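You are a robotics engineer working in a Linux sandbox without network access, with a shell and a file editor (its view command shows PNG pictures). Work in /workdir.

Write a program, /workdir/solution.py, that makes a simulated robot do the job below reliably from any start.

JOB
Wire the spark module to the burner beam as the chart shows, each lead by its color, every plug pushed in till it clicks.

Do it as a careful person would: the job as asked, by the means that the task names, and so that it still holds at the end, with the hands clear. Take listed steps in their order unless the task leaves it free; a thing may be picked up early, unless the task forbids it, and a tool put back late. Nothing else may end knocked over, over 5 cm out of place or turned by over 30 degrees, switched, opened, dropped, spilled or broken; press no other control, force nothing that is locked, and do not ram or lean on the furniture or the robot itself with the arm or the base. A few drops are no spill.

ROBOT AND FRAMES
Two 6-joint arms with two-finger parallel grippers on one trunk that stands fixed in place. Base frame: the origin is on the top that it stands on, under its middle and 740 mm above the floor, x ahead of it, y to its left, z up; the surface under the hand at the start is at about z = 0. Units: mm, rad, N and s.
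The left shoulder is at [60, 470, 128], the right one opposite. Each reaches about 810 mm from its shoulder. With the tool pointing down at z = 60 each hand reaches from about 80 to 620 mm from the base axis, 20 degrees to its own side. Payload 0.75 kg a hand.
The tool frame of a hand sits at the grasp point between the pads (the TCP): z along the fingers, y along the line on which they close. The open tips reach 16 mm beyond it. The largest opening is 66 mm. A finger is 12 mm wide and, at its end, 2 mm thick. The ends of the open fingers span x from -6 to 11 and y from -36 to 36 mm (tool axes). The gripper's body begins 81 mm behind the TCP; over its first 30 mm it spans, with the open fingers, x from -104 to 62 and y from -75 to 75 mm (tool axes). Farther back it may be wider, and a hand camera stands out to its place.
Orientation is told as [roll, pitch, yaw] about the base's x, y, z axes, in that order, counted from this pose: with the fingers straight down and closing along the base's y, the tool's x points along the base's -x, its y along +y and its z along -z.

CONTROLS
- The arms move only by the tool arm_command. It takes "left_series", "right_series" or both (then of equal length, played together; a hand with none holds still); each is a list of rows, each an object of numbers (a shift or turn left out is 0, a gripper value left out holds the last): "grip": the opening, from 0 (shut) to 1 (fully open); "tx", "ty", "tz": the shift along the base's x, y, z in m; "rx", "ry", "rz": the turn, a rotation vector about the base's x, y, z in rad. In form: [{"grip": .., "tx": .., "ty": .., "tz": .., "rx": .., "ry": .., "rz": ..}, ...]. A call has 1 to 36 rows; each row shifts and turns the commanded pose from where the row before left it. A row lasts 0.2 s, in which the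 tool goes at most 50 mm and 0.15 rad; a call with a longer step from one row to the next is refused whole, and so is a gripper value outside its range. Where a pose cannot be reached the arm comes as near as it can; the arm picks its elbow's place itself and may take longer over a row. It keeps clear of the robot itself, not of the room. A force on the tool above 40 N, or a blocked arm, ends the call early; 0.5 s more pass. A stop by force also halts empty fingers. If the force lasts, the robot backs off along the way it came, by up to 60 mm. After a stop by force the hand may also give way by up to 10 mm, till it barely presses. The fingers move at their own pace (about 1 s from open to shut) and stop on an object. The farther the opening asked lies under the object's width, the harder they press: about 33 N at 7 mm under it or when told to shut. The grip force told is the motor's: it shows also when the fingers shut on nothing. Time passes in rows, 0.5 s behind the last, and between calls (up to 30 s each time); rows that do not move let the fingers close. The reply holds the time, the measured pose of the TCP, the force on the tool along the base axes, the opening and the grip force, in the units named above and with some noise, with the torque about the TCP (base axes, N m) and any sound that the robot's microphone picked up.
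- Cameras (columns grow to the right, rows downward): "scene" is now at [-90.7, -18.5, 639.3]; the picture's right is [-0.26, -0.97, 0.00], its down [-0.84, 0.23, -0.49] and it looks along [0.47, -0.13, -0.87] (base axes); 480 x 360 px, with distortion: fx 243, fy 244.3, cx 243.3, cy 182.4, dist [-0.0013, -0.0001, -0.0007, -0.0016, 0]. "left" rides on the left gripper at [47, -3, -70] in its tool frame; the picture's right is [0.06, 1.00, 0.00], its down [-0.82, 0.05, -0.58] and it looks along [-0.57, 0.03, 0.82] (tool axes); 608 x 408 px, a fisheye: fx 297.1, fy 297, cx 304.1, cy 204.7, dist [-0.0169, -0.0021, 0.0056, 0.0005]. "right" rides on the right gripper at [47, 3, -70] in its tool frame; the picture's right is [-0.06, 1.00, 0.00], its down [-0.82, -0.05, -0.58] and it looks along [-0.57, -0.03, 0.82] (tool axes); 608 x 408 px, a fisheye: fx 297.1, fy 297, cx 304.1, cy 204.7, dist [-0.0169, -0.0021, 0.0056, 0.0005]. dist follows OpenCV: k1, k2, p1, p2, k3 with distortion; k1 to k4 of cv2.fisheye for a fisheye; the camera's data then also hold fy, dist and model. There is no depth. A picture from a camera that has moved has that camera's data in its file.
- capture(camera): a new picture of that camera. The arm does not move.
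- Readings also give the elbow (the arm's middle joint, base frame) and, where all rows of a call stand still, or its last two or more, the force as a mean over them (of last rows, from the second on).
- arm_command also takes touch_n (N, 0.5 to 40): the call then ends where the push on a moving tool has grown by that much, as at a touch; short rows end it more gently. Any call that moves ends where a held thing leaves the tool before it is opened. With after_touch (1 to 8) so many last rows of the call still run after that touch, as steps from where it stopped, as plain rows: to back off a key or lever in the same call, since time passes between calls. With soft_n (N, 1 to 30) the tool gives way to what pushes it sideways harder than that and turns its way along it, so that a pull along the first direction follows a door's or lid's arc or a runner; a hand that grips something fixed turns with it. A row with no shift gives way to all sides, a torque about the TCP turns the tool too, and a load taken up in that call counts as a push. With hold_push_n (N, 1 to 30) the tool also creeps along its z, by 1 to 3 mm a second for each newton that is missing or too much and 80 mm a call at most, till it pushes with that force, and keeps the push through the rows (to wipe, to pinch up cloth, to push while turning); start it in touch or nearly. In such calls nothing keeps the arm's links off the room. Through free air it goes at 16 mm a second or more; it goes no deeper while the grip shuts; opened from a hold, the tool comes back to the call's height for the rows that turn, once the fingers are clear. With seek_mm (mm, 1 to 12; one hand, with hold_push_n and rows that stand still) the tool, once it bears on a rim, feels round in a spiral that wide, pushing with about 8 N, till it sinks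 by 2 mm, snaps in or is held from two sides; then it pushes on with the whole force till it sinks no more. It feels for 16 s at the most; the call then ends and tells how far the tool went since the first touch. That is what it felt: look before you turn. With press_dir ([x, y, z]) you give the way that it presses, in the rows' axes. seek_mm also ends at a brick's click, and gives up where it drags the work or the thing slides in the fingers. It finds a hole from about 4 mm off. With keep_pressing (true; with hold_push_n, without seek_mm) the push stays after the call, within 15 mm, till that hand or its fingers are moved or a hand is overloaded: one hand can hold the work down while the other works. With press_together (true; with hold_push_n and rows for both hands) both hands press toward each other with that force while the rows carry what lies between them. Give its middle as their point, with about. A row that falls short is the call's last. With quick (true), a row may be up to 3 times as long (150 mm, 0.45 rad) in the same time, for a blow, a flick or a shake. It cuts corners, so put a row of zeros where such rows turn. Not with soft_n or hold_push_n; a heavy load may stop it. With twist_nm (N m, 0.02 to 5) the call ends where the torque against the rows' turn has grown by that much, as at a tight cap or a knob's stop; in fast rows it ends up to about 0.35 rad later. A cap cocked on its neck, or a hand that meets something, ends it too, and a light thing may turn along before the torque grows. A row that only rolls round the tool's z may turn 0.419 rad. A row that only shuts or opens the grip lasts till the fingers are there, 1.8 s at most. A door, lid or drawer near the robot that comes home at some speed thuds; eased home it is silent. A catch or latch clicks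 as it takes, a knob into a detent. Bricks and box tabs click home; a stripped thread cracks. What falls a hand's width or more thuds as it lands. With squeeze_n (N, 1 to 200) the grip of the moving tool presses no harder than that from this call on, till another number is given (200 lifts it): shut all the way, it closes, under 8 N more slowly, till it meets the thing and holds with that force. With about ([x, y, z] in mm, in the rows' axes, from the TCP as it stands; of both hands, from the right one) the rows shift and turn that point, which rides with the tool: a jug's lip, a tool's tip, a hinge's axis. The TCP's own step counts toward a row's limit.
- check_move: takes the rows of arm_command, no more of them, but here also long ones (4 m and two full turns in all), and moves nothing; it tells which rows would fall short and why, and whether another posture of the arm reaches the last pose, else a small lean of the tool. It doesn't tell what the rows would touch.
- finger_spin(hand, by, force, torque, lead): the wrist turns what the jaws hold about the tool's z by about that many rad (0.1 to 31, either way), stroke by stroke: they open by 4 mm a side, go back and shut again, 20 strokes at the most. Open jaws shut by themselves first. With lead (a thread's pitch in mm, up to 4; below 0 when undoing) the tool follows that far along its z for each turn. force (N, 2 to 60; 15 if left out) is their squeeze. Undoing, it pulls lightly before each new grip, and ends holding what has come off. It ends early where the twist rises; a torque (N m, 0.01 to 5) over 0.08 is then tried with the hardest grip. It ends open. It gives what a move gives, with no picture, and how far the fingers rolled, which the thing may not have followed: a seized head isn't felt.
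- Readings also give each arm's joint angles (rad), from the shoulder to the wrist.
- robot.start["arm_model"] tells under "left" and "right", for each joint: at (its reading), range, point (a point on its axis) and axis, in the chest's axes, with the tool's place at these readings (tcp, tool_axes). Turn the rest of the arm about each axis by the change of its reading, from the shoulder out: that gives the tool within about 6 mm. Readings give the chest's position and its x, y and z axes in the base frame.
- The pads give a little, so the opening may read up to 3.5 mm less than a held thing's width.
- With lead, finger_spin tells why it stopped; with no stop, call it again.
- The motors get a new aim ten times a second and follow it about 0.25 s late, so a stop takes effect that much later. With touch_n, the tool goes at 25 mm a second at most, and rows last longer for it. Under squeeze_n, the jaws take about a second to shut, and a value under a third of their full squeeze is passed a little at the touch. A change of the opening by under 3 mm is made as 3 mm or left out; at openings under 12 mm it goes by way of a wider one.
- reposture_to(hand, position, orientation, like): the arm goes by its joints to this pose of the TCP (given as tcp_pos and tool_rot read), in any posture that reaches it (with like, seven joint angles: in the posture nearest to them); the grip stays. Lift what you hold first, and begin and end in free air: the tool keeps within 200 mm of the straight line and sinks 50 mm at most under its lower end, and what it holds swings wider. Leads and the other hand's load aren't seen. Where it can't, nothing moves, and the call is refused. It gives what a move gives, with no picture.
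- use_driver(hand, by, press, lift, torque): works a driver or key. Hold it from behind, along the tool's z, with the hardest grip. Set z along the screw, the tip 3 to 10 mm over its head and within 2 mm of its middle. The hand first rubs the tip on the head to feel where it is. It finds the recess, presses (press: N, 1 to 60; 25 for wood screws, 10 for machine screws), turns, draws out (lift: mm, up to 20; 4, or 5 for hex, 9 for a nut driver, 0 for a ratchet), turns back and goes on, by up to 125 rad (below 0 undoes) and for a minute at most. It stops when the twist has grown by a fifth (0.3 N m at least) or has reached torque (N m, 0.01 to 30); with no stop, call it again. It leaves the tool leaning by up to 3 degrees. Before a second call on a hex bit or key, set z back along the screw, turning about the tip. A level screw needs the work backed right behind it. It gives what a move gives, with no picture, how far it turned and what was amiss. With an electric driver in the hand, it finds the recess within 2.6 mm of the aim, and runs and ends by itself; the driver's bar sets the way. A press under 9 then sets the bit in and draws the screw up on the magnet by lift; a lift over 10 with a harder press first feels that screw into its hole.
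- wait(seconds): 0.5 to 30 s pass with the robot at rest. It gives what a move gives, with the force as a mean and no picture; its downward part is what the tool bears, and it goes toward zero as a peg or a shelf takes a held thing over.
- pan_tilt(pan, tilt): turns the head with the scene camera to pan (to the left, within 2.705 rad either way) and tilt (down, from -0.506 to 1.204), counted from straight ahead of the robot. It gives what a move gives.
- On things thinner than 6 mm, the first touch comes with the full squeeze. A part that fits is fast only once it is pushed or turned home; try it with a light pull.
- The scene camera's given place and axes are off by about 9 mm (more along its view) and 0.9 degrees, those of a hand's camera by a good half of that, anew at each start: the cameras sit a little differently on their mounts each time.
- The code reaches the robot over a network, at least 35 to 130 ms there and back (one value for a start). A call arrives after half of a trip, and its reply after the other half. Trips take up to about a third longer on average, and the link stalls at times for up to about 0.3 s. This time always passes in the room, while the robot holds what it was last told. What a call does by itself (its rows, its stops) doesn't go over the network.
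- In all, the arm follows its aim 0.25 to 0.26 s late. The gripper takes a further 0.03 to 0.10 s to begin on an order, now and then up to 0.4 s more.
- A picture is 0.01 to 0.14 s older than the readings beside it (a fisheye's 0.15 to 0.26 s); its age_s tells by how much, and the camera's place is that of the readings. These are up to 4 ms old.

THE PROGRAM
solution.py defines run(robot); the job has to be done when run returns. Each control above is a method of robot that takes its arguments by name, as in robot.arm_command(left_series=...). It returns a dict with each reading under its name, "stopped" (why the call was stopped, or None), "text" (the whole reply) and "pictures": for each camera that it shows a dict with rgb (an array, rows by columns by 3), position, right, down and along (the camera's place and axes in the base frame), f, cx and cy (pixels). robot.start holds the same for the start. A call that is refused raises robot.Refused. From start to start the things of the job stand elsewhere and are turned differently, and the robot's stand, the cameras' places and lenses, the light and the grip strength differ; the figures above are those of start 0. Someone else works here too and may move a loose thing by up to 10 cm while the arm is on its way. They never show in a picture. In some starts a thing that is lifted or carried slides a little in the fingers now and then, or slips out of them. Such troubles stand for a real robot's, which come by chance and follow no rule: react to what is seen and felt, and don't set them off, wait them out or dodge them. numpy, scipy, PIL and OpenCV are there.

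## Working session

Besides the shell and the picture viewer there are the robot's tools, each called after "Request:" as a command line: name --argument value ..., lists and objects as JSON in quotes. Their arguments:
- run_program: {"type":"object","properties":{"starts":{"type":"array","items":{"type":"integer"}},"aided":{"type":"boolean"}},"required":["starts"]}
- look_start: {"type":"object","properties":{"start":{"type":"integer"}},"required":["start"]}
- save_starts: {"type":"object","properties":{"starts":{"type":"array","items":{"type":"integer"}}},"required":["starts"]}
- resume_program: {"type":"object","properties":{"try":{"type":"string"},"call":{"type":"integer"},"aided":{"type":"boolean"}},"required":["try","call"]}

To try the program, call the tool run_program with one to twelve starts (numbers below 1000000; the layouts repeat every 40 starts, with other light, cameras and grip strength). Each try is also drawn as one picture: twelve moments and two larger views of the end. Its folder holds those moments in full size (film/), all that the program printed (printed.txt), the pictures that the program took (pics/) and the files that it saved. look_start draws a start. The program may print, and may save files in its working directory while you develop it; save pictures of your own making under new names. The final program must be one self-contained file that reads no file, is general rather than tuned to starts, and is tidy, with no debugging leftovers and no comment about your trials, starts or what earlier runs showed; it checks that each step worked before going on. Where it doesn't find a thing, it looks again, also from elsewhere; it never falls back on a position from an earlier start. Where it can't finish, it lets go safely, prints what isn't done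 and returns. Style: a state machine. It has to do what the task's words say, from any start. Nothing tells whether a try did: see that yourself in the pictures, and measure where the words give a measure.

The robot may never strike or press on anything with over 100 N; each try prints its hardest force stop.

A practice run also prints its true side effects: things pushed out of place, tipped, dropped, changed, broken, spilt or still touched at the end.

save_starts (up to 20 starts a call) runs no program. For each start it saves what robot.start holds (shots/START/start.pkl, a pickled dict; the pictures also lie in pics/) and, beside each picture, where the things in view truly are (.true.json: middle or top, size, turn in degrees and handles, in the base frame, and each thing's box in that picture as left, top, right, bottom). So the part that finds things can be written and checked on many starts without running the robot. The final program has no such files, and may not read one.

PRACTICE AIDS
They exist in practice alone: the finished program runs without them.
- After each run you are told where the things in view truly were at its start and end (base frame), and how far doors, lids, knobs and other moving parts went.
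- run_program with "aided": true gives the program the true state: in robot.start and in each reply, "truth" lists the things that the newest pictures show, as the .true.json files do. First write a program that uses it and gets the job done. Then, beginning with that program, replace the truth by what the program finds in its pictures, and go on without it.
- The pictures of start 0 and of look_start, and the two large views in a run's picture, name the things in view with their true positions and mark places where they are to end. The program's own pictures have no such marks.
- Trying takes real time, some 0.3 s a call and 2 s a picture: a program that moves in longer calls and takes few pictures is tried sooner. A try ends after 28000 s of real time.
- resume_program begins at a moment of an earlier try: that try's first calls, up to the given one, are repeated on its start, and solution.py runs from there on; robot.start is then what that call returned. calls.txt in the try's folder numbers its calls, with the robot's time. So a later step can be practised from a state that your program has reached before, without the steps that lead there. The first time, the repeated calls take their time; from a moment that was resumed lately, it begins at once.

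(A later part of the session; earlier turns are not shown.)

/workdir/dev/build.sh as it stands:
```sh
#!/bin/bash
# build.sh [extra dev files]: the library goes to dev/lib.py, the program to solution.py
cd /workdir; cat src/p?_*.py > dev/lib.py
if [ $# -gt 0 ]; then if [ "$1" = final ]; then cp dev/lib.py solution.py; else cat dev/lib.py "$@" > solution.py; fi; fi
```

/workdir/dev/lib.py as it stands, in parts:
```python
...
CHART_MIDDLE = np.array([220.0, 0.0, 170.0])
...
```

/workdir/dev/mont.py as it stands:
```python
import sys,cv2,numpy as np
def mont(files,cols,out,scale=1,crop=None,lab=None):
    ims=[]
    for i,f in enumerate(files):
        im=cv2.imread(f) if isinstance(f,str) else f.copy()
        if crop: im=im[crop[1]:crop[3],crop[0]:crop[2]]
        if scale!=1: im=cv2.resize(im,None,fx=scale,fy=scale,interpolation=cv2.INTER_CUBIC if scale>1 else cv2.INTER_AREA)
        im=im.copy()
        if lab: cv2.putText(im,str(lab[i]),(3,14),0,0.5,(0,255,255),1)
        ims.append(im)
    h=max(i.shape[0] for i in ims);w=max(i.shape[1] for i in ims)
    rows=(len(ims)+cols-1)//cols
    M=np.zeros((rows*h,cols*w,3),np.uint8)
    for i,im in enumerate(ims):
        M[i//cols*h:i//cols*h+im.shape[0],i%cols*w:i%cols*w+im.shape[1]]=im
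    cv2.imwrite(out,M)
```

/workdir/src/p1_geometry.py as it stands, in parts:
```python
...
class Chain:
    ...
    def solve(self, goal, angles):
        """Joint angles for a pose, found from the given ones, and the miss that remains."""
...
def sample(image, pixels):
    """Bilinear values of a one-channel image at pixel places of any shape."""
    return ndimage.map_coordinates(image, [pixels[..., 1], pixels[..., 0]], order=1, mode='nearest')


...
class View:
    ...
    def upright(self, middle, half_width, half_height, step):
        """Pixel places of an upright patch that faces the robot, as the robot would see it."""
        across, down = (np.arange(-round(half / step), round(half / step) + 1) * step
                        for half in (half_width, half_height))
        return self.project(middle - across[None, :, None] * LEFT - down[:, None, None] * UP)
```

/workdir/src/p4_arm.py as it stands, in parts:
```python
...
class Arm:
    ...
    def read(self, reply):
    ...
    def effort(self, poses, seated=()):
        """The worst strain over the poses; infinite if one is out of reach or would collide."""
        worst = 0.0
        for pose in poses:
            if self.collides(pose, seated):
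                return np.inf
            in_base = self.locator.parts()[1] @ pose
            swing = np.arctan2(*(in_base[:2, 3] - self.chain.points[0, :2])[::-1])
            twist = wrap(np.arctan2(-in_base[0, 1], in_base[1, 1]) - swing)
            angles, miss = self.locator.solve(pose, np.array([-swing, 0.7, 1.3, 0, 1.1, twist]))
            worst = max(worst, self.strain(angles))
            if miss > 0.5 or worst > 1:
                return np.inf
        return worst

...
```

```bash
cd /workdir; python - <<'E'
s=open('/workdir/src/p4_arm.py').read()
s=s.replace('''            angles, miss = self.locator.solve(pose, np.array([-swing, 0.7, 1.3, 0, 1.1, twist]))
''','''            sense = self.chain.axes[0, 2]
            angles, miss = self.locator.solve(pose, np.array([sense * swing, 0.7, 1.3, 0, 1.1, -sense * twist]))
''')
open('/workdir/src/p4_arm.py','w').write(s)
E
dev/build.sh; cd dev; cat > t7.py <<'E'
from t1 import *
OBS=pickle.load(open('obs.pkl','rb'));ims=[]
for k in(11,29,32):
    view=OBS[k][2];pixels = view.upright(CHART_MIDDLE, 240, 190, 1.0)
    value = sample(view.rgb.max(2), pixels)
    dark = ndimage.binary_fill_holes(value < 0.42 * np.percentile(value, 90));o=ndimage.binary_opening(dark, np.ones((13, 17)))
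    ims.append(np.dstack([value,dark*120+value/2,o*200]).astype(np.uint8))
mont(ims,3,'../v/a.png')
E
python t7.py
```

```text
(no output)
```

View /workdir/v/a.png

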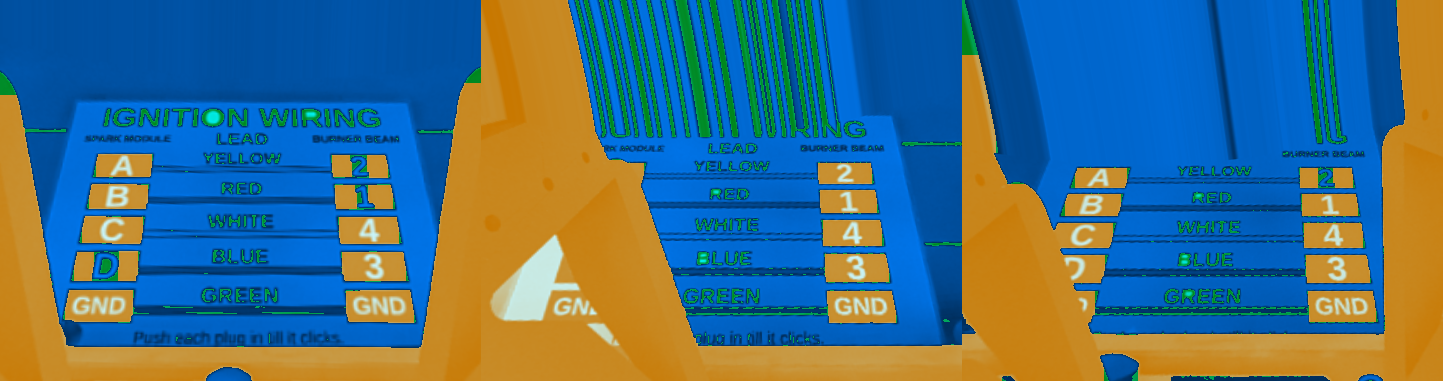

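```bash
cd /workdir; ls; ls src dev runs; cat dev/build.sh; wc -l src/*.py; cat src/p0_head.py src/p1_geometry.py
```

```text
dev
pics
runs
shots
solution.py
src
start0
v
dev:
a1.py
a2.py
a3.py
a4.py
a5.py
a6.py
arm.py
arm2.py
ba.pkl
ba.py
ba2.pkl
ba2.py
ba3.py
base.py
build.sh
cam.py
e1.py
e2.py
e3.py
e4.py
e5.py
e6.py
e7.py
e8.py
fing.py
glyph.py
kin.py
lib.py
loc.pkl
mont.py
obs.pkl
ortho.pkl
show.py
t1.py
t2.py
t3.py
t4.py
t5.py
t5b.py
t6.py
t7.py

runs:
002_start1
004_start0
005_start0
006_start0
007_start0
008_start0
009_start0
010_start0
011_start0

src:
p0_head.py
p1_geometry.py
p2_marks.py
p3_leads.py
p4_arm.py
#!/bin/bash
# build.sh [extra dev files]: the library goes to dev/lib.py, the program to solution.py
cd /workdir; cat src/p?_*.py > dev/lib.py
if [ $# -gt 0 ]; then if [ "$1" = final ]; then cp dev/lib.py solution.py; else cat dev/lib.py "$@" > solution.py; fi; fi
   44 src/p0_head.py
  195 src/p1_geometry.py
  289 src/p2_marks.py
  244 src/p3_leads.py
  167 src/p4_arm.py
  939 total
import cv2
import numpy as np
from collections import namedtuple
from functools import cached_property, lru_cache
from numpy.linalg import inv
from numpy.polynomial.polynomial import polyval
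from scipy import ndimage
from scipy.optimize import linear_sum_assignment
from scipy.spatial.transform import Rotation
AHEAD, LEFT, UP = np.eye(3)
FINGERS_DOWN = np.diag([-1.0, 1.0, -1.0])
SIDES = {'left': 1, 'right': -1}
FULL_OPENING = 66.0

# The work frame lies on the table under socket C: x into the sockets, y to the left, z up (mm).
SOCKET_HEIGHT = 32.0
MODULE_DEPTH, MODULE_HALF_WIDTH, MODULE_HEIGHT = 32.0, 88.0, 64.0
BEAM_HALF_WIDTH, BEAM_HEIGHT = 300.0, 72.0
BUTTON = np.array([14.0, 0.0, 73.0])
MODULE_SOCKETS = {'A': 68.0, 'B': 34.0, 'C': 0.0, 'D': -34.0, 'GND': -68.0}
BEAM_SOCKETS = {'1': 245.0, '2': 165.0, 'GND': -120.0, '3': -185.0, '4': -255.0}

# Width and pen strokes of each printed character, for a height of 100.
GLYPHS = {
    'A': (98, '8,104 45,0 52,0 90,104|24,66 74,66'),
    'B': (89, '10,0 10,100|9,7 56,6 74,20 71,36 56,48 9,49|57,47 76,61 81,79 58,95 9,93'),
    'C': (95, '84,21 72,12 51,3 24,15 12,35 12,66 25,85 51,97 72,88 85,77'),
    'D': (89, '10,0 10,100|10,8 42,6 67,17 79,37 78,63 67,83 42,94 10,91'),
    'G': (98, '85,21 72,11 51,3 24,15 12,35 12,66 25,85 55,96 89,80 89,56 60,56'),
    'N': (86, '9,104 9,0 14,0 72,100 77,100 77,-4'),
    '1': (68, '8,21 36,7 35,92|0,94 68,93'),
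    '2': (70, '11,22 21,12 43,8 59,23 53,44 21,71 7,90 70,92'),
    '3': (72, '10,21 22,9 48,9 60,24 52,42 31,48 54,54 62,74 48,92 22,91 9,76'),
    '4': (78, '56,104 57,0 52,0 5,70 78,71'),
}

# A plug's frame lies in the middle of its barrel, x toward the pin.
BARREL_RADIUS, BARREL_HALF, BOOT_END, PIN_LENGTH = 6.5, 12.75, -24.0, 13.5
PIN_TIP = np.array([BARREL_HALF + PIN_LENGTH, 0, 0])
CABLE_RADIUS = 2.0
HUES = {'red': 2, 'yellow': 44, 'green': 135, 'blue': 220}
COLOURS = (*HUES, 'white')
LEAD_REACH = 330.0
CHART_MIDDLE = np.array([220.0, 0.0, 170.0])


# ---------------------------------------------------------------- geometry

def unit(v):
    return v / (np.linalg.norm(v, axis=-1, keepdims=True) + 1e-12)


def turn(vector):
    return cv2.Rodrigues(np.asarray(vector, float))[0]


def turn_vector(matrix):
    return Rotation.from_matrix(matrix).as_rotvec()


def wrap(angle):
    return (angle + np.pi) % (2 * np.pi) - np.pi


def heading(yaw, rise=0.0):
    return np.array([np.cos(yaw) * np.cos(rise), np.sin(yaw) * np.cos(rise), np.sin(rise)])


def frame(position=(0, 0, 0), axes=np.eye(3)):
    pose = np.eye(4)
    pose[:3, :3], pose[:3, 3] = axes, position
    return pose


def carry(pose, points):
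    return np.asarray(points, float) @ pose[:3, :3].T + pose[:3, 3]


def shifted(pose, shift):
    return frame(pose[:3, 3] + shift, pose[:3, :3])


def difference(start, end):
    """The shift and the rotation vector that lead from one pose to another."""
    return end[:3, 3] - start[:3, 3], turn_vector(end[:3, :3] @ start[:3, :3].T)


def hand_axes(yaw=0.0, pitch=0.0, roll=0.0):
    """Tool axes with the fingers leaning by pitch toward the heading yaw, rolled about that heading."""
    return turn([0, 0, yaw]) @ turn([roll, 0, 0]) @ turn([0, -pitch, 0]) @ FINGERS_DOWN


def estimate(mean, cover, residuals, guess=None, rounds=4):
    """Robust iterated Kalman update; residuals(x) gives errors in standard deviations."""
    state = (mean if guess is None else guess).copy()
    steps = np.sqrt(np.diag(cover)) * 1e-3 + 1e-8
    information = inv(cover)
    for count in range(rounds):
        errors = residuals(state)
        slopes = np.array([(residuals(state + step) - errors) / size
                           for step, size in zip(np.diag(steps), steps)]).T
        weights = np.ones(len(errors))
        for _ in range(4 if count else 1):
            weighted = slopes.T * weights
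            spread = inv(information + weighted @ slopes)
            change = spread @ (information @ (mean - state) - weighted @ errors)
            weights = 1 / (1 + ((errors + slopes @ change) / 2.5) ** 2)
        state += change
    return state, (spread + spread.T) / 2


class Chain:
    """Kinematics of one arm's six moving joints, in the base frame."""

    def __init__(self, start, side):
        model = start['arm_model'][side]
        chest = frame(start['chest position'], np.array(start['chest axes']).T)
        limits = np.array(model['range'])
        self.moving = limits[:, 1] > limits[:, 0]
        self.limits = limits[self.moving]
        self.rest = np.array(model['at'])[self.moving]
        self.points = carry(chest, model['point'])[self.moving]
        self.axes = unit(np.array(model['axis']) @ chest[:3, :3].T)[self.moving]
        axes = Rotation.from_matrix(np.array(model['tool_axes']).T).as_matrix()
        self.tool = chest @ frame(model['tcp'], axes)

    def links(self, angles):
        poses = [np.eye(4)]
        for axis, point, angle in zip(self.axes, self.points, angles - self.rest):
            axes = turn(axis * angle)
            poses.append(poses[-1] @ frame(point - axes @ point, axes))
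        return np.array(poses[1:])

    def pose(self, angles):
        return self.links(angles)[-1] @ self.tool

    def jacobian(self, angles):
        links = self.links(angles)
        pose = links[-1] @ self.tool
        axes = np.einsum('nij,nj->ni', links[:, :3, :3], self.axes)
        points = np.einsum('nij,nj->ni', links[:, :3, :3], self.points) + links[:, :3, 3]
        return pose, np.vstack([np.cross(axes, pose[:3, 3] - points).T, axes.T])

    def solve(self, goal, angles):
        """Joint angles for a pose, found from the given ones, and the miss that remains."""
        scale = np.array([1, 1, 1, 200, 200, 200])
        for _ in range(25):
            pose, jacobian = self.jacobian(angles)
            error = np.concatenate(difference(pose, goal)) * scale
            if np.abs(error).max() < 0.005:
                break
            jacobian *= scale[:, None]
            step = np.linalg.solve(jacobian.T @ jacobian + 4 * np.eye(6), jacobian.T @ error)
            angles = np.clip(angles + step / max(1, np.abs(step).max() / 0.4), *self.limits.T)
        return angles, np.abs(error).max()


# ---------------------------------------------------------------- pictures

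def sample(image, pixels):
    """Bilinear values of a one-channel image at pixel places of any shape."""
    return ndimage.map_coordinates(image, [pixels[..., 1], pixels[..., 0]], order=1, mode='nearest')


def peak_offset(before, middle, after):
    return np.clip(0.5 * (before - after) / np.minimum(before - 2 * middle + after, -1e-9), -1, 1)


def find_edges(field, pixels, normals, reach):
    """Where the field falls most steeply along each normal, and by how much it falls there."""
    along = np.arange(-reach - 1.5, reach + 1.51, 0.5)
    values = sample(field, pixels[:, None] + along[:, None] * normals[:, None])
    falls = values[:, :-4] - values[:, 4:]
    best = 1 + falls[:, 1:-1].argmax(1)
    rows = np.arange(len(falls))
    offset = along[best + 2] + 0.5 * peak_offset(*(falls[rows, best + k] for k in (-1, 0, 1)))
    return pixels + offset[:, None] * normals, falls[rows, best]


class View:
    """A picture, its lens, and the camera's pose in the frame that is being worked in."""

    def __init__(self, picture):
        self.rgb = np.asarray(picture['rgb'], np.float32)
        self.grey = self.rgb.mean(2)
        self.focal = np.array([picture['f'], picture.get('fy', picture['f'])])
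        self.centre = np.array([picture['cx'], picture['cy']])
        self.fisheye = picture.get('model') == 'fisheye'
        self.bend = np.r_[1, picture['dist']] if self.fisheye else None
        axes = np.array([picture[name] for name in ('right', 'down', 'along')]).T
        self.pose = frame(picture['position'], Rotation.from_matrix(axes).as_matrix())
        self.open = np.ones(self.grey.shape, np.float32)
        self.mount, self.opening, self.marks = np.eye(4), FULL_OPENING, {}

    @property
    def eye(self):
        return self.pose[:3, 3]

    @cached_property
    def colours(self):
        return Colours(self)

    def project(self, points, pose=None):
        pose = self.pose if pose is None else pose
        local = (np.asarray(points, float) - pose[:3, 3]) @ pose[:3, :3]
        if not self.fisheye:
            return local[..., :2] / np.maximum(local[..., 2:], 1e-6) * self.focal + self.centre
        angle = np.arctan2(np.linalg.norm(local[..., :2], axis=-1), local[..., 2])
        radius = angle * polyval(angle ** 2, self.bend)
        return unit(local[..., :2]) * radius[..., None] * self.focal + self.centre

    def rays(self, pixels):
        flat = (np.asarray(pixels, float) - self.centre) / self.focal
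        radius = np.linalg.norm(flat, axis=-1, keepdims=True)
        angle = np.arctan(radius)
        if self.fisheye:
            angle = radius
            for _ in range(4):
                angle = radius / polyval(angle ** 2, self.bend)
        return np.concatenate([unit(flat) * np.sin(angle), np.cos(angle)], -1) @ self.pose[:3, :3].T

    def on_level(self, pixels, height):
        rays = self.rays(pixels)
        return self.eye + rays * (height - self.eye[2]) / np.minimum(rays[..., 2:], -1e-3)

    def grain(self, point):
        """The size of a pixel at that point, in mm."""
        return np.linalg.norm(point - self.eye, axis=-1) / self.focal[0]

    def sees(self, pixels):
        size = np.array(self.grey.shape[::-1])
        inside = ((pixels > 1) & (pixels < size - 2)).all(-1)
        return inside & (sample(self.open, pixels) > 0.99)

    def upright(self, middle, half_width, half_height, step):
        """Pixel places of an upright patch that faces the robot, as the robot would see it."""
        across, down = (np.arange(-round(half / step), round(half / step) + 1) * step
                        for half in (half_width, half_height))
        return self.project(middle - across[None, :, None] * LEFT - down[:, None, None] * UP)
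```

```bash
cd /workdir; cat src/p2_marks.py
```

```text
# ---------------------------------------------------------------- sockets and their labels

Socket = namedtuple('Socket', 'part label place')
Mark = namedtuple('Mark', 'socket place drawing size sign')
Drawing = namedtuple('Drawing', 'text outer inner', defaults=('', 0.0, 0.0))


@lru_cache(None)
def lettering(text):
    """The text as a picture, ink 1 on 0, 100 pixels high."""
    parts = []
    for character in text:
        width, strokes = GLYPHS[character]
        canvas = np.zeros((100, width + 1), np.uint8)
        lines = [np.array([point.split(',') for point in stroke.split()], np.int32)
                 for stroke in strokes.split('|')]
        cv2.polylines(canvas, lines, False, 1, 18)
        parts += [canvas, np.zeros((100, 13), np.uint8)]
    return np.hstack(parts[:-1]).astype(np.float32)


def render(drawing, half_size, step, blur):
    """A text of height outer, or a ring from radius inner to outer, as a camera would show it."""
    across, down = (np.arange(-3 * round(half / step), 3 * round(half / step) + 1) * step / 3
                    for half in half_size)
    grid = np.stack(np.meshgrid(across, down), -1)
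    if drawing.text:
        ink = np.pad(lettering(drawing.text), 1)
        image = sample(ink, grid * 100 / drawing.outer + (np.array(ink.shape[::-1]) - 1) / 2)
    else:
        radius = np.linalg.norm(grid, axis=-1)
        image = ((radius >= drawing.inner) & (radius <= drawing.outer)).astype(np.float32)
    return ndimage.gaussian_filter(image, 3 * np.asarray(blur)[::-1] / step)[::3, ::3]


def correlate(image, known, template):
    """Normalised correlation over the known pixels; nil where too little of the template is known."""
    def slide(big, small):
        return cv2.matchTemplate(big.astype(np.float32), small.astype(np.float32), cv2.TM_CCORR)

    image, ones = (image - image.mean()) * known, np.ones_like(template)
    count = np.maximum(slide(known, ones), 1)
    image_sum, template_sum = slide(image, ones), slide(known, template)
    image_power = slide(image ** 2, ones) - image_sum ** 2 / count
    template_power = slide(known, template ** 2) - template_sum ** 2 / count
    score = slide(image, template) - image_sum * template_sum / count
    score /= np.sqrt(np.maximum(image_power, 9 * count) * np.maximum(template_power, 1e-3))
    return score * (template_power > 0.5 * template.var() * template.size)


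def match(view, mark, reach):
    """The score and the pixel place of a mark, looked for within reach mm of where it should be."""
    grain = view.grain(mark.place)
    slant = np.abs(unit(mark.place - view.eye))
    if slant[0] < 0.4 or not view.sees(view.project(mark.place + reach * STAR)).any():
        return 0.0, None
    step = 0.7 * grain
    blur = 0.8 * grain / np.sqrt(1 - slant[1:] ** 2)
    template = render(mark.drawing, mark.size, step, blur)
    margin = int(reach / step) + 2
    pixels = view.upright(mark.place, *((np.array(template.shape[::-1]) // 2 + margin) * step), step)
    scores = correlate(mark.sign * sample(view.grey, pixels), view.sees(pixels), template)
    row, column = np.unravel_index(scores.argmax(), scores.shape)
    if not (0 < row < 2 * margin and 0 < column < 2 * margin):
        return 0.0, None
    around = scores[row - 1:row + 2, column - 1:column + 2]
    if around.min() <= 0:
        return 0.0, None
    shift = (column - margin + peak_offset(*around[1])) * LEFT + (row - margin + peak_offset(*around[:, 1])) * UP
    return around[1, 1], view.project(mark.place - step * shift)


def socket_marks(socket):
    place = np.array(socket.place)
    on_module = socket.part == 'module'
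    height = (15.7 if on_module else 22.4) * (0.555 if len(socket.label) > 1 else 1)
    width = lettering(socket.label).shape[1] * height / 100
    text = Drawing(socket.label, height), (width / 2 + 2.5, height / 2 + 2.5)
    if on_module:
        return [Mark(socket, place + [0, 0.15, 21.0], *text, -1),
                Mark(socket, place, Drawing(outer=2.2), (4.5, 4.5), -1)]
    return [Mark(socket, place + [0, 0.3, 27.5 if len(socket.label) > 1 else 28.2], *text, 1),
            Mark(socket, place + [0, 0, 0.5], Drawing(outer=11.8, inner=2.2), (14.5, 14.5), 1)]


STAR = np.array([0 * UP, LEFT, -LEFT, UP, -UP])
SOCKETS = ([Socket('module', label, (0.0, y, SOCKET_HEIGHT)) for label, y in MODULE_SOCKETS.items()]
           + [Socket('beam', label, (MODULE_DEPTH, y, SOCKET_HEIGHT)) for label, y in BEAM_SOCKETS.items()])
MARKS = [mark for socket in SOCKETS for mark in socket_marks(socket)]


def find_button(view):
    """Where the scene camera sees the module's orange button, or None."""
    red, green, blue = np.moveaxis(view.rgb, 2, 0)
    orange = (red > 1.55 * green) & (red < 3.2 * green) & (green > 1.5 * blue) & (red > 110)
    count, _, stats, middles = cv2.connectedComponentsWithStats(orange.astype(np.uint8))
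    best = (0.0, None)
    for area, middle in zip(stats[1:, cv2.CC_STAT_AREA], middles[1:]):
        place = view.on_level(middle, BUTTON[2])
        area = area * view.grain(place) ** 2
        if 120 < area < 900 and area > best[0] and 250 < place[0] < 750 and abs(place[1]) < 350:
            best = (area, place)
    return best[1]


# ---------------------------------------------------------------- where hand and camera truly are

def finger_edges(width):
    """Points on the fingers' outline and the outline's direction there, in the tool frame."""
    corners = np.array([[14.5, 12.2, -15], [7.3, 1.6, 16.3], [7.3, 0, 16.3], [-2.7, 0, 16.4], [-10.6, 0, -30]])
    shares = np.linspace(0.1, 0.93, 10), [0.5], np.linspace(0.15, 0.85, 8), np.linspace(0.05, 0.8, 10)
    points, directions = [], []
    for sign in (-1, 1):
        own = (corners + LEFT * width / 2) * [1, sign, 1]
        for start, end, parts in zip(own, own[1:], shares):
            points += [start + part * (end - start) for part in parts]
            directions += [-sign * unit(end - start)] * len(parts)
    return np.array(points), np.array(directions)


def outward(view, points, directions, pose=None):
    """Pixel places of outline points, and the normals to the left of the outline's direction."""
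    pixels = view.project(points, pose)
    along = unit(view.project(points + 0.1 * directions, pose) - pixels)
    return pixels, along[:, ::-1] * [1, -1]


def fit_mount(side, views, widths):
    """The camera's pose on the hand, from the fingers' edges, and the share of edges that fit."""
    sign = SIDES[side]
    axes = np.array([[0.06 * sign, -0.8167, -0.574], [0.9982, 0.049 * sign, 0.0343 * sign], [0, -0.575, 0.818]])
    nominal = frame([47, -3 * sign, -70], Rotation.from_matrix(axes).as_matrix())

    def mount(state):
        return frame(nominal[:3, 3] + state[:3], turn(state[3:]) @ nominal[:3, :3])

    outlines = [finger_edges(width) for width in widths]
    darkness = [-cv2.GaussianBlur(view.grey, (0, 0), 0.7) for view in views]
    shifts = np.mgrid[-18:18.1:1.5, -10:10.1:1, -21:21.1:3].reshape(3, -1).T
    votes = 0
    for view, outline, dark in zip(views, outlines, darkness):
        normals = outward(view, *outline, nominal)[1]
        pixels = view.project(outline[0] - shifts[:, None], nominal)
        votes += np.clip(sample(dark, pixels - 2.5 * normals) - sample(dark, pixels + 2.5 * normals), -10, 40).sum(1)
    state = np.r_[shifts[votes.argmax()], 0, 0, 0]
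    points = np.vstack([outline[0] for outline in outlines])
    for reach in (4, 3, 2, 2):
        found = []
        for view, outline, dark in zip(views, outlines, darkness):
            pixels, normals = outward(view, *outline, mount(state))
            found.append((*find_edges(dark, pixels, normals, reach), normals))
        edges, falls, normals = map(np.concatenate, zip(*found))
        weights = np.clip((falls - 10) / 25, 0, 1) / 0.4

        def errors(state):
            return ((views[0].project(points, mount(state)) - edges) * normals).sum(1) * weights

        state = estimate(np.zeros(6), np.diag([5, 4, 6, 0.01, 0.01, 0.01]) ** 2, errors, state)[0]
    return mount(state), np.mean((np.abs(errors(state)) < 2.5) & (weights > 1))


def cover_up(view, outline):
    """Mark what lies within a closed outline of points as hidden in the view."""
    outline = np.asarray(outline, float)
    dense = np.concatenate(np.linspace(outline, np.roll(outline, -1, 0), 8, axis=1))
    cv2.fillPoly(view.open, [np.round(view.project(dense)).astype(np.int32)], 0)


def hide_fingers(view):
    tool = view.pose @ inv(view.mount)
    shape = np.array([[-25, -1, -78], [-11, -0.8, -30], [-3.5, -0.8, 17], [8.3, -0.8, 17], [8.3, 2, 17],
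                      [15.8, 12, -15], [18, 24, -36], [24, 40, -42], [26, 110, -50], [-25, 110, -78]])
    rows, columns = np.indices(view.open.shape)
    view.open[np.hypot(columns - view.centre[0], rows - view.centre[1]) > 0.495 * view.open.shape[1]] = 0
    for sign in (-1, 1):
        cover_up(view, carry(tool, (shape + LEFT * view.opening / 2) * [1, sign, 1]))


def in_finger(points, opening, margin):
    """Which points, given in the tool frame, lie within margin of a finger."""
    x, out, up = points[..., 0], np.abs(points[..., 1]) - opening / 2, 16.3 - points[..., 2]
    return ((up > -margin) & (x > -2.7 - 0.17 * up - margin) & (x < 7.3 + 0.23 * up + margin)
            & (out > -0.3 * margin) & (out < 1.6 + 0.34 * up + margin))


class Locator:
    """Turns an arm's joint readings into the tool's true pose in the work frame.

    Its state holds the joints' offsets, the work frame's place and turn, a lasting
    error of the tool's pose, and a local one that fades as the arm moves on.
    """

    LOCAL = np.array([1.0, 1.0, 1.2, 0.004, 0.004, 0.004])

    def __init__(self, chain):
        self.chain = chain
        self.state = np.r_[np.zeros(6), 480.0, np.zeros(15)]
        self.cover = np.diag(np.r_[0.025, 0.012, 0.015, 0.06, 0.03, 0.04, 15, 15, 2, 0.08,
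                                   2.5, 2.5, 2.5, 0.01, 0.018, 0.01, self.LOCAL]) ** 2
        self.mount = None

    def place_work(self, place):
        self.state[6:8] = place[:2]

    def parts(self, state=None):
        state = self.state if state is None else state
        error = state[10:16] + state[16:]
        return state[:6], frame(state[6:9], turn(UP * state[9])), frame(error[:3], turn(error[3:]))

    def tool(self, angles, state=None):
        offsets, work, local = self.parts(state)
        return inv(work) @ self.chain.pose(angles + offsets) @ local

    def solve(self, goal, angles):
        offsets, work, local = self.parts()
        angles, miss = self.chain.solve(work @ goal @ inv(local), angles + offsets)
        return angles - offsets, miss

    def travel(self, distance):
        keep = np.r_[np.ones(16), np.full(6, np.exp(-(distance + 2) / 200))]
        self.state = self.state * keep
        self.cover = self.cover * np.outer(keep, keep) + np.diag((1 - keep ** 2) * np.r_[np.zeros(16), self.LOCAL] ** 2)

    def doubt(self, angles, state, cover, points):
        """How far, in mm, points may lie from where the camera expects them."""
        def seen(state):
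            return carry(inv(self.tool(angles, state) @ self.mount), points)

        middle = seen(state)
        return np.sqrt(sum(((seen(state + 1e-2 * column) - middle) ** 2).sum(1)
                           for column in np.linalg.cholesky(cover).T)) * 1e2

    def adjust(self, view, angles, found, guess):
        places = np.array([MARKS[index].place for index in found])
        pixels = np.array(list(found.values()))
        noise = np.hypot(0.3, 0.12 / view.grain(places))[:, None]

        def errors(state):
            return ((view.project(places, self.tool(angles, state) @ self.mount) - pixels) / noise).ravel()

        state, cover = estimate(self.state, self.cover, errors, guess)
        view.pose = self.tool(angles, state) @ self.mount
        fits = np.abs(errors(state)).reshape(-1, 2).max(1) < 4
        return state, cover, [index for index, fit in zip(found, fits) if fit]

    def grow(self, view, angles, wanted, found):
        """From the marks found so far, find more of the wanted ones, the surest first."""
        state, cover, waiting = self.state, self.cover, [index for index in wanted if index not in found]
        doubts = None
        while waiting:
            if doubts is None:
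                if found:
                    state, cover, _ = self.adjust(view, angles, found, state)
                doubts = self.doubt(angles, state, cover, [mark.place for mark in MARKS])
            index = min(waiting, key=lambda index: doubts[index] + 5 * (not MARKS[index].drawing.text))
            waiting.remove(index)
            score, pixel = match(view, MARKS[index], min(2 + 3 * doubts[index], 16))
            if score > 0.75:
                found[index], doubts = pixel, None
        return found

    def register(self, view, angles, filled):
        """Correct the state and the view's pose by the sockets in view; returns those that were used."""
        expected = view.pose
        wanted = [index for index, mark in enumerate(MARKS)
                  if (mark.drawing.text or mark.socket not in filled) and view.grain(mark.place) < 1.4]
        doubts = self.doubt(angles, self.state, self.cover, [mark.place for mark in MARKS])
        lost = doubts.min() > 8
        seeds = [{}]
        if lost:
            hits = [(*match(view, MARKS[index], 45), index) for index in wanted if MARKS[index].drawing.text]
            seeds = [{index: pixel} for score, pixel, index in sorted(hits, key=lambda hit: -hit[0])[:4] if score > 0.6]
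        found = {}
        for seed in seeds:
            view.pose = expected
            found = max(found, self.grow(view, angles, wanted, seed), key=len)
        if found:
            state = self.adjust(view, angles, found, self.state)[0]
            hits = {index: match(view, MARKS[index], 2.5) for index in wanted}
            found = {index: pixel for index, (score, pixel) in hits.items() if score > 0.8}
        if found:
            state, cover, used = self.adjust(view, angles, found, state)
            if len(used) >= max(5 if lost else 1, 0.6 * len(found)):
                self.state, self.cover = state, cover
                return {index: found[index] for index in used}
        view.pose = expected
        return {}
```

```bash
cd /workdir; cat src/p3_leads.py
```

```text
# ---------------------------------------------------------------- leads and plugs

def lying(place, yaw):
    return frame([place[0], place[1], BARREL_RADIUS], turn(UP * yaw))


def yaw_of(pose):
    return np.arctan2(pose[1, 0], pose[0, 0])


def front_of_beam(points, margin=0.0):
    """Which points lie on the robot's side of the module and the beam."""
    x, y = points[..., 0], np.abs(points[..., 1])
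    limit = np.where(y < MODULE_HALF_WIDTH + margin, 0, np.where(y < BEAM_HALF_WIDTH + 25, MODULE_DEPTH, 150))
    return x < limit - margin


class Colours:
    """For each lead's colour, how strongly each pixel of a view shows it."""

    def __init__(self, view):
        hue, saturation, value = np.moveaxis(cv2.cvtColor(cv2.GaussianBlur(view.rgb, (0, 0), 0.6),
                                                          cv2.COLOR_RGB2HSV), 2, 0)
        chroma, pale = saturation * value, (1 - saturation) * value
        self.ground = view.on_level(np.stack(np.indices(hue.shape)[::-1], -1), 0.0)
        self.table = ((view.open > 0) & front_of_beam(self.ground)
                      & (np.abs(self.ground[..., :2] - [-200, 0]) < [350, 650]).all(-1))
        bare = self.table & (saturation < 0.25) & (value > 50)
        level = np.median(pale[bare]) if bare.sum() > 500 else 110.0
        small = np.where(bare, pale, level)[::4, ::4].astype(np.uint8)
        around = cv2.resize(cv2.medianBlur(small, 25), hue.shape[::-1]).astype(np.float32)
        self.field = {'white': pale / (0.6 * around + 1)}
        self.mask = {'white': (pale > 1.22 * around) & (saturation < 0.25)}
        for colour, middle in HUES.items():
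            off = np.abs((hue - middle + 180) % 360 - 180)
            self.field[colour] = chroma / level * np.clip((1.6 - off / (14 if middle < 90 else 30)) / 0.6, 0, 1)
            half = 0.4 * cv2.dilate(self.field[colour], np.ones((5, 5)))
            self.mask[colour] = (self.field[colour] > np.maximum(half, 0.25)) & (saturation > 0.33)
        self.any = np.any(list(self.mask.values()), 0) & self.table


def plug_outline(pose, eye, sided=None):
    """Points on a plug's silhouette, the outline's direction there, and points inside behind them."""
    local = carry(inv(pose), eye)
    near = unit(local * [0, 1, 1])
    side = np.cross(AHEAD, near)
    distance = local @ near
    sided = local[0] if sided is None else sided
    graze = np.arccos(min(BARREL_RADIUS / distance, 1))
    rows = []
    for end, shares in ((1, np.linspace(-0.75, 0.75, 11)), (-1, np.array([-0.88, -0.75, -0.62, 0.62, 0.75, 0.88]))):
        angles = np.pi - shares * (np.pi - graze) if end * sided > BARREL_HALF else shares * graze
        rows += [(end * BARREL_HALF, BARREL_RADIUS, angle, 0) for angle in angles]
    for angle in (-graze, graze):
        rows += [(along, BARREL_RADIUS, angle, 1) for along in np.linspace(-11.5, 11.5, 8)]
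    for angle in (-np.pi / 2, np.pi / 2):
        rows += [(along, radius, angle, 1) for along, radius in ((-21, 3.1), (-28, 2), (-32, 2), (-36, 2))]
    along, radius, angle, lengthwise = np.array(rows).T[:, :, None]
    spoke = np.cos(angle) * near + np.sin(angle) * side
    directions = np.where(lengthwise, AHEAD, np.cross(AHEAD, spoke))
    cores = np.where(lengthwise, along, 0.5 * along) * AHEAD
    return carry(pose, along * AHEAD + radius * spoke), directions @ pose[:3, :3].T, carry(pose, cores)


FRONT, REAR, FLANKS, TAIL = slice(0, 11), slice(11, 17), slice(17, 33), slice(33, 41)


def plug_contour(view, pose):
    """The silhouette's pixel places, its outward normals, and which points no finger hides."""
    points, directions, cores = plug_outline(pose, view.eye)
    pixels, normals = outward(view, points, directions)
    normals *= np.sign(((pixels - view.project(cores)) * normals).sum(1))[:, None]
    in_tool = carry(view.mount @ inv(view.pose), points)
    if np.linalg.norm(in_tool[0]) > 40:
        return pixels, normals, view.sees(pixels)
    sight = np.linspace(in_tool, 0.5 * (in_tool + view.mount[:3, 3]), 25)
    return pixels, normals, ~in_finger(sight, view.opening, 0.8).any(0)


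def best_shift(view, field, poses, reach):
    """Of the poses, each shifted by up to reach along and across, the one whose outline fits best."""
    shifts = np.mgrid[-reach[0]:reach[0] + 0.1:1.5, -reach[1]:reach[1] + 0.1:1.5, 0:1].reshape(3, -1).T
    options = []
    for pose in poses:
        pixels, normals, _ = plug_contour(view, pose)
        pixels = pixels + (view.project(carry(pose, shifts)) - view.project(pose[:3, 3]))[:, None]
        gap = max(1.5, 1.3 / view.grain(pose[:3, 3])) * normals
        scores = np.clip(sample(field, pixels - gap) - sample(field, pixels + gap), -0.2, 0.7).mean(1)
        options.append((scores.max(), pose @ frame(shifts[scores.argmax()])))
    return max(options, key=lambda option: option[0])[1]


def fit_plug(view, colour, expected, start, spread):
    """Fit a plug's pose to the edges of its colour; spread holds the doubts about the expected pose.

    Returns the pose and, for each outline point, whether it is in view and whether an edge bears it out.
    """
    def posed(state):
        return expected @ frame(state[:3], turn(UP * state[3]) @ turn(LEFT * state[4]))

    step = inv(expected) @ start
    inset = -0.12 if colour == 'white' else -0.35
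    state = np.r_[step[:3, 3], yaw_of(step), -step[2, 0], 0]
    grain = view.grain(start[:3, 3])
    for reach in (2.0, 1.2, 0.8):
        sided = carry(inv(posed(state)), view.eye)[0]
        pixels, normals, shown = plug_contour(view, posed(state))
        edges, falls = find_edges(view.colours.field[colour], pixels, normals, max(1.5, round(reach / grain)))
        weights = shown * np.clip(falls / 0.15 - 0.3, 0, 1) / 0.3
        weights[TAIL] *= min(0.3 * grain, 1)

        def misses(state):
            outline = view.project(plug_outline(posed(state), view.eye, sided)[0])
            return ((outline - edges) * normals).sum(1) + inset + state[5]

        state = estimate(np.zeros(6), np.diag([*spread, 0.08]) ** 2, lambda s: misses(s) * weights, state, 3)[0]
    return posed(state), shown, shown & (np.abs(misses(state)) < max(0.9, 0.6 / grain)) & (falls > 0.07)


def filling(view, mask, pose):
    """The share of the barrel's picture that has the lead's colour."""
    middle = view.project(pose[:3, 3])
    pixels = middle + (plug_contour(view, pose)[0][:TAIL.start] - middle) * np.array([0.3, 0.7])[:, None, None]
    return sample(mask.astype(np.float32), pixels).mean()


def find_plugs(view, colour):
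    """The plugs of one colour that lie on the table in this view, as (quality, pose), the best first."""
    colours = view.colours
    mask = cv2.morphologyEx((colours.mask[colour] & colours.table).astype(np.uint8), cv2.MORPH_CLOSE, np.ones((2, 2)))
    grain = view.grain(colours.ground)
    thickness = cv2.distanceTransform(mask, cv2.DIST_L2, 5) * grain * (grain < 1.9)
    field, plugs = colours.field[colour], []
    for _ in range(10):
        pixel = np.unravel_index(thickness.argmax(), thickness.shape)
        if thickness[pixel] < 3.6:
            break
        place = view.on_level(pixel[::-1], BARREL_RADIUS)
        start = best_shift(view, field, [lying(place, yaw) for yaw in np.radians(np.arange(0, 360, 10))], (12, 3))
        pose, _, borne = fit_plug(view, colour, start, start, (4, 4, 2, 0.2, 0.05))
        quality = borne[:TAIL.start].mean() * filling(view, mask, pose)
        thickness[np.linalg.norm(colours.ground - colours.ground[pixel], axis=-1) < 7] = 0
        if quality > 0.4 and borne[FRONT].mean() > 0.3:
            plugs.append((quality + 0.2 * borne[TAIL].mean(), pose))
            cv2.fillConvexPoly(thickness, cv2.convexHull(np.int32(plug_contour(view, pose)[0][:TAIL.start])), 0)
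    kept = []
    for quality, pose in sorted(plugs, key=lambda pair: -pair[0]):
        if all(np.linalg.norm(pose[:3, 3] - other[:3, 3]) > 11 for _, other in kept):
            kept.append((quality, pose))
    return kept


def refit_plug(view, colour, expected, spread, reach, rises=(0,)):
    """Find a plug again close to where it is expected; None if the picture does not bear it out."""
    options = [expected @ frame(axes=turn(LEFT * rise)) for rise in rises]
    start = best_shift(view, view.colours.field[colour], options, reach)
    pose, shown, borne = fit_plug(view, colour, expected, start, spread)
    share = borne[:TAIL.start].sum() / max(shown[:TAIL.start].sum(), 12)
    return pose if share > 0.55 and filling(view, view.colours.mask[colour], pose) > 0.5 else None


def plug_patch(view, pose, margin):
    """The pixels that a plug's barrel and boot cover, widened by margin mm."""
    angles = np.linspace(0, 2 * np.pi, 16)
    rims = [np.c_[np.full(16, along), (radius + margin) * np.cos(angles), (radius + margin) * np.sin(angles)]
            for along, radius in ((BARREL_HALF + margin, BARREL_RADIUS), (-BARREL_HALF - margin, BARREL_RADIUS),
                                  (BOOT_END - 15, CABLE_RADIUS))]
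    hull = cv2.convexHull(np.int32(np.round(view.project(carry(pose, np.vstack(rims))))))
    return cv2.fillConvexPoly(np.zeros(view.grey.shape, np.uint8), hull, 1) > 0


def crowding(view, mask, spot, inner, outer, heights):
    """How much of the room that two fingers need on both sides of a spot is taken by the mask."""
    points = np.stack(np.meshgrid(np.linspace(-8, 8, 9), np.linspace(inner, outer, 8), heights), -1).reshape(-1, 3)
    return max(sample(mask.astype(np.float32), view.project(carry(spot, points * [1, sign, 1]))).mean()
               for sign in (-1, 1))


def trace_cable(view, colour, plug):
    """Frames along a plug's cable, 5 mm apart, each with x toward the plug."""
    place, yaw = carry(plug, BOOT_END * AHEAD), yaw_of(plug)
    bends, course, gaps = np.linspace(-0.4, 0.4, 17), [], 0
    while len(course) < 26 and gaps < 4:
        place[2] = max(place[2] - 0.5, CABLE_RADIUS)
        probes = place - np.array([heading(yaw + bend) for bend in bends])[:, None] * np.arange(3, 16, 3)[:, None]
        pixels = view.project(probes)
        strength = np.minimum(sample(view.colours.field[colour], pixels), 2).mean(1)
        yaw += bends[(ndimage.gaussian_filter1d(strength, 1.5, mode='nearest') - 0.1 * np.abs(bends)).argmax()]
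        place = place - 5 * heading(yaw)
        pixel = view.project(place[None])
        on_cable = view.sees(pixel)[0] and sample(view.colours.mask[colour].astype(np.float32), pixel)[0] > 0.5
        gaps = 0 if on_cable else gaps + 1
        course.append(frame(place, turn(UP * yaw)) if on_cable else None)
    return course


# ---------------------------------------------------------------- the chart

def label_scores(box, labels):
    """How well each label fits the white lettering of a chart box, given as 64 x 36 pixels."""
    def score(label, height):
        template = render(Drawing(label, height), (27 if len(label) > 1 else 14, 14), 1.0, (1.0, 1.0))
        return cv2.matchTemplate(box[2:-2, 3:-3], template, cv2.TM_CCOEFF_NORMED).max()

    return [max(score(label, share * (17 if len(label) > 1 else 22)) for share in (0.9, 1, 1.1)) for label in labels]


def read_chart(view):
    """The two sockets for each colour as the chart shows them, or None if this view does not tell."""
    pixels = view.upright(CHART_MIDDLE, 240, 190, 1.0)
    value = sample(view.rgb.max(2), pixels)
    dark = ndimage.binary_fill_holes(value < 0.42 * np.percentile(value, 90))
    patches, count = ndimage.label(ndimage.binary_opening(dark, np.ones((13, 17))))
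    boxes = []
    for index in range(1, count + 1):
        points = np.argwhere(patches == index)[:, ::-1]
        corners = np.float32([points[(points @ way).argmax()] for way in ((-1, -1), (1, -1), (1, 1), (-1, 1))])
        width, height = np.ptp(points, axis=0)
        if 800 < len(points) < 4000 and 1.3 < width / height < 3 and cv2.contourArea(corners) > 0.8 * len(points):
            boxes.append(corners)
    if len(boxes) != 2 * len(COLOURS):
        return None
    boxes.sort(key=lambda corners: corners[:, 0].mean())
    columns = [sorted(half, key=lambda corners: corners[:, 1].mean()) for half in (boxes[:5], boxes[5:])]
    square, ends = np.float32([[0, 0], [63, 0], [63, 35], [0, 35]]), []
    for part, column in zip(('module', 'beam'), columns):
        sockets = [socket for socket in SOCKETS if socket.part == part]
        scores = np.array([label_scores(cv2.warpPerspective(value, cv2.getPerspectiveTransform(box, square), (64, 36)),
                                        [socket.label for socket in sockets]) for box in column])
        rows, picks = linear_sum_assignment(-scores)
        if scores[rows, picks].min() < 0.55:
            return None
        ends.append([sockets[pick] for pick in picks])
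    strengths = []
    for left, right in zip(*columns):
        line = np.linspace(left[1:3].mean(0), right[[0, 3]].mean(0), 40)[4:-4, None] + [[0, k] for k in range(-4, 5)]
        strengths.append([np.median(sample(sample(view.colours.field[colour], pixels), line).max(1))
                          for colour in HUES] + [0.2])
    picks = np.argmax(strengths, 1)
    if len(set(picks)) < len(COLOURS):
        return None
    return {COLOURS[pick]: pair for pick, pair in zip(picks, zip(*ends))}
```

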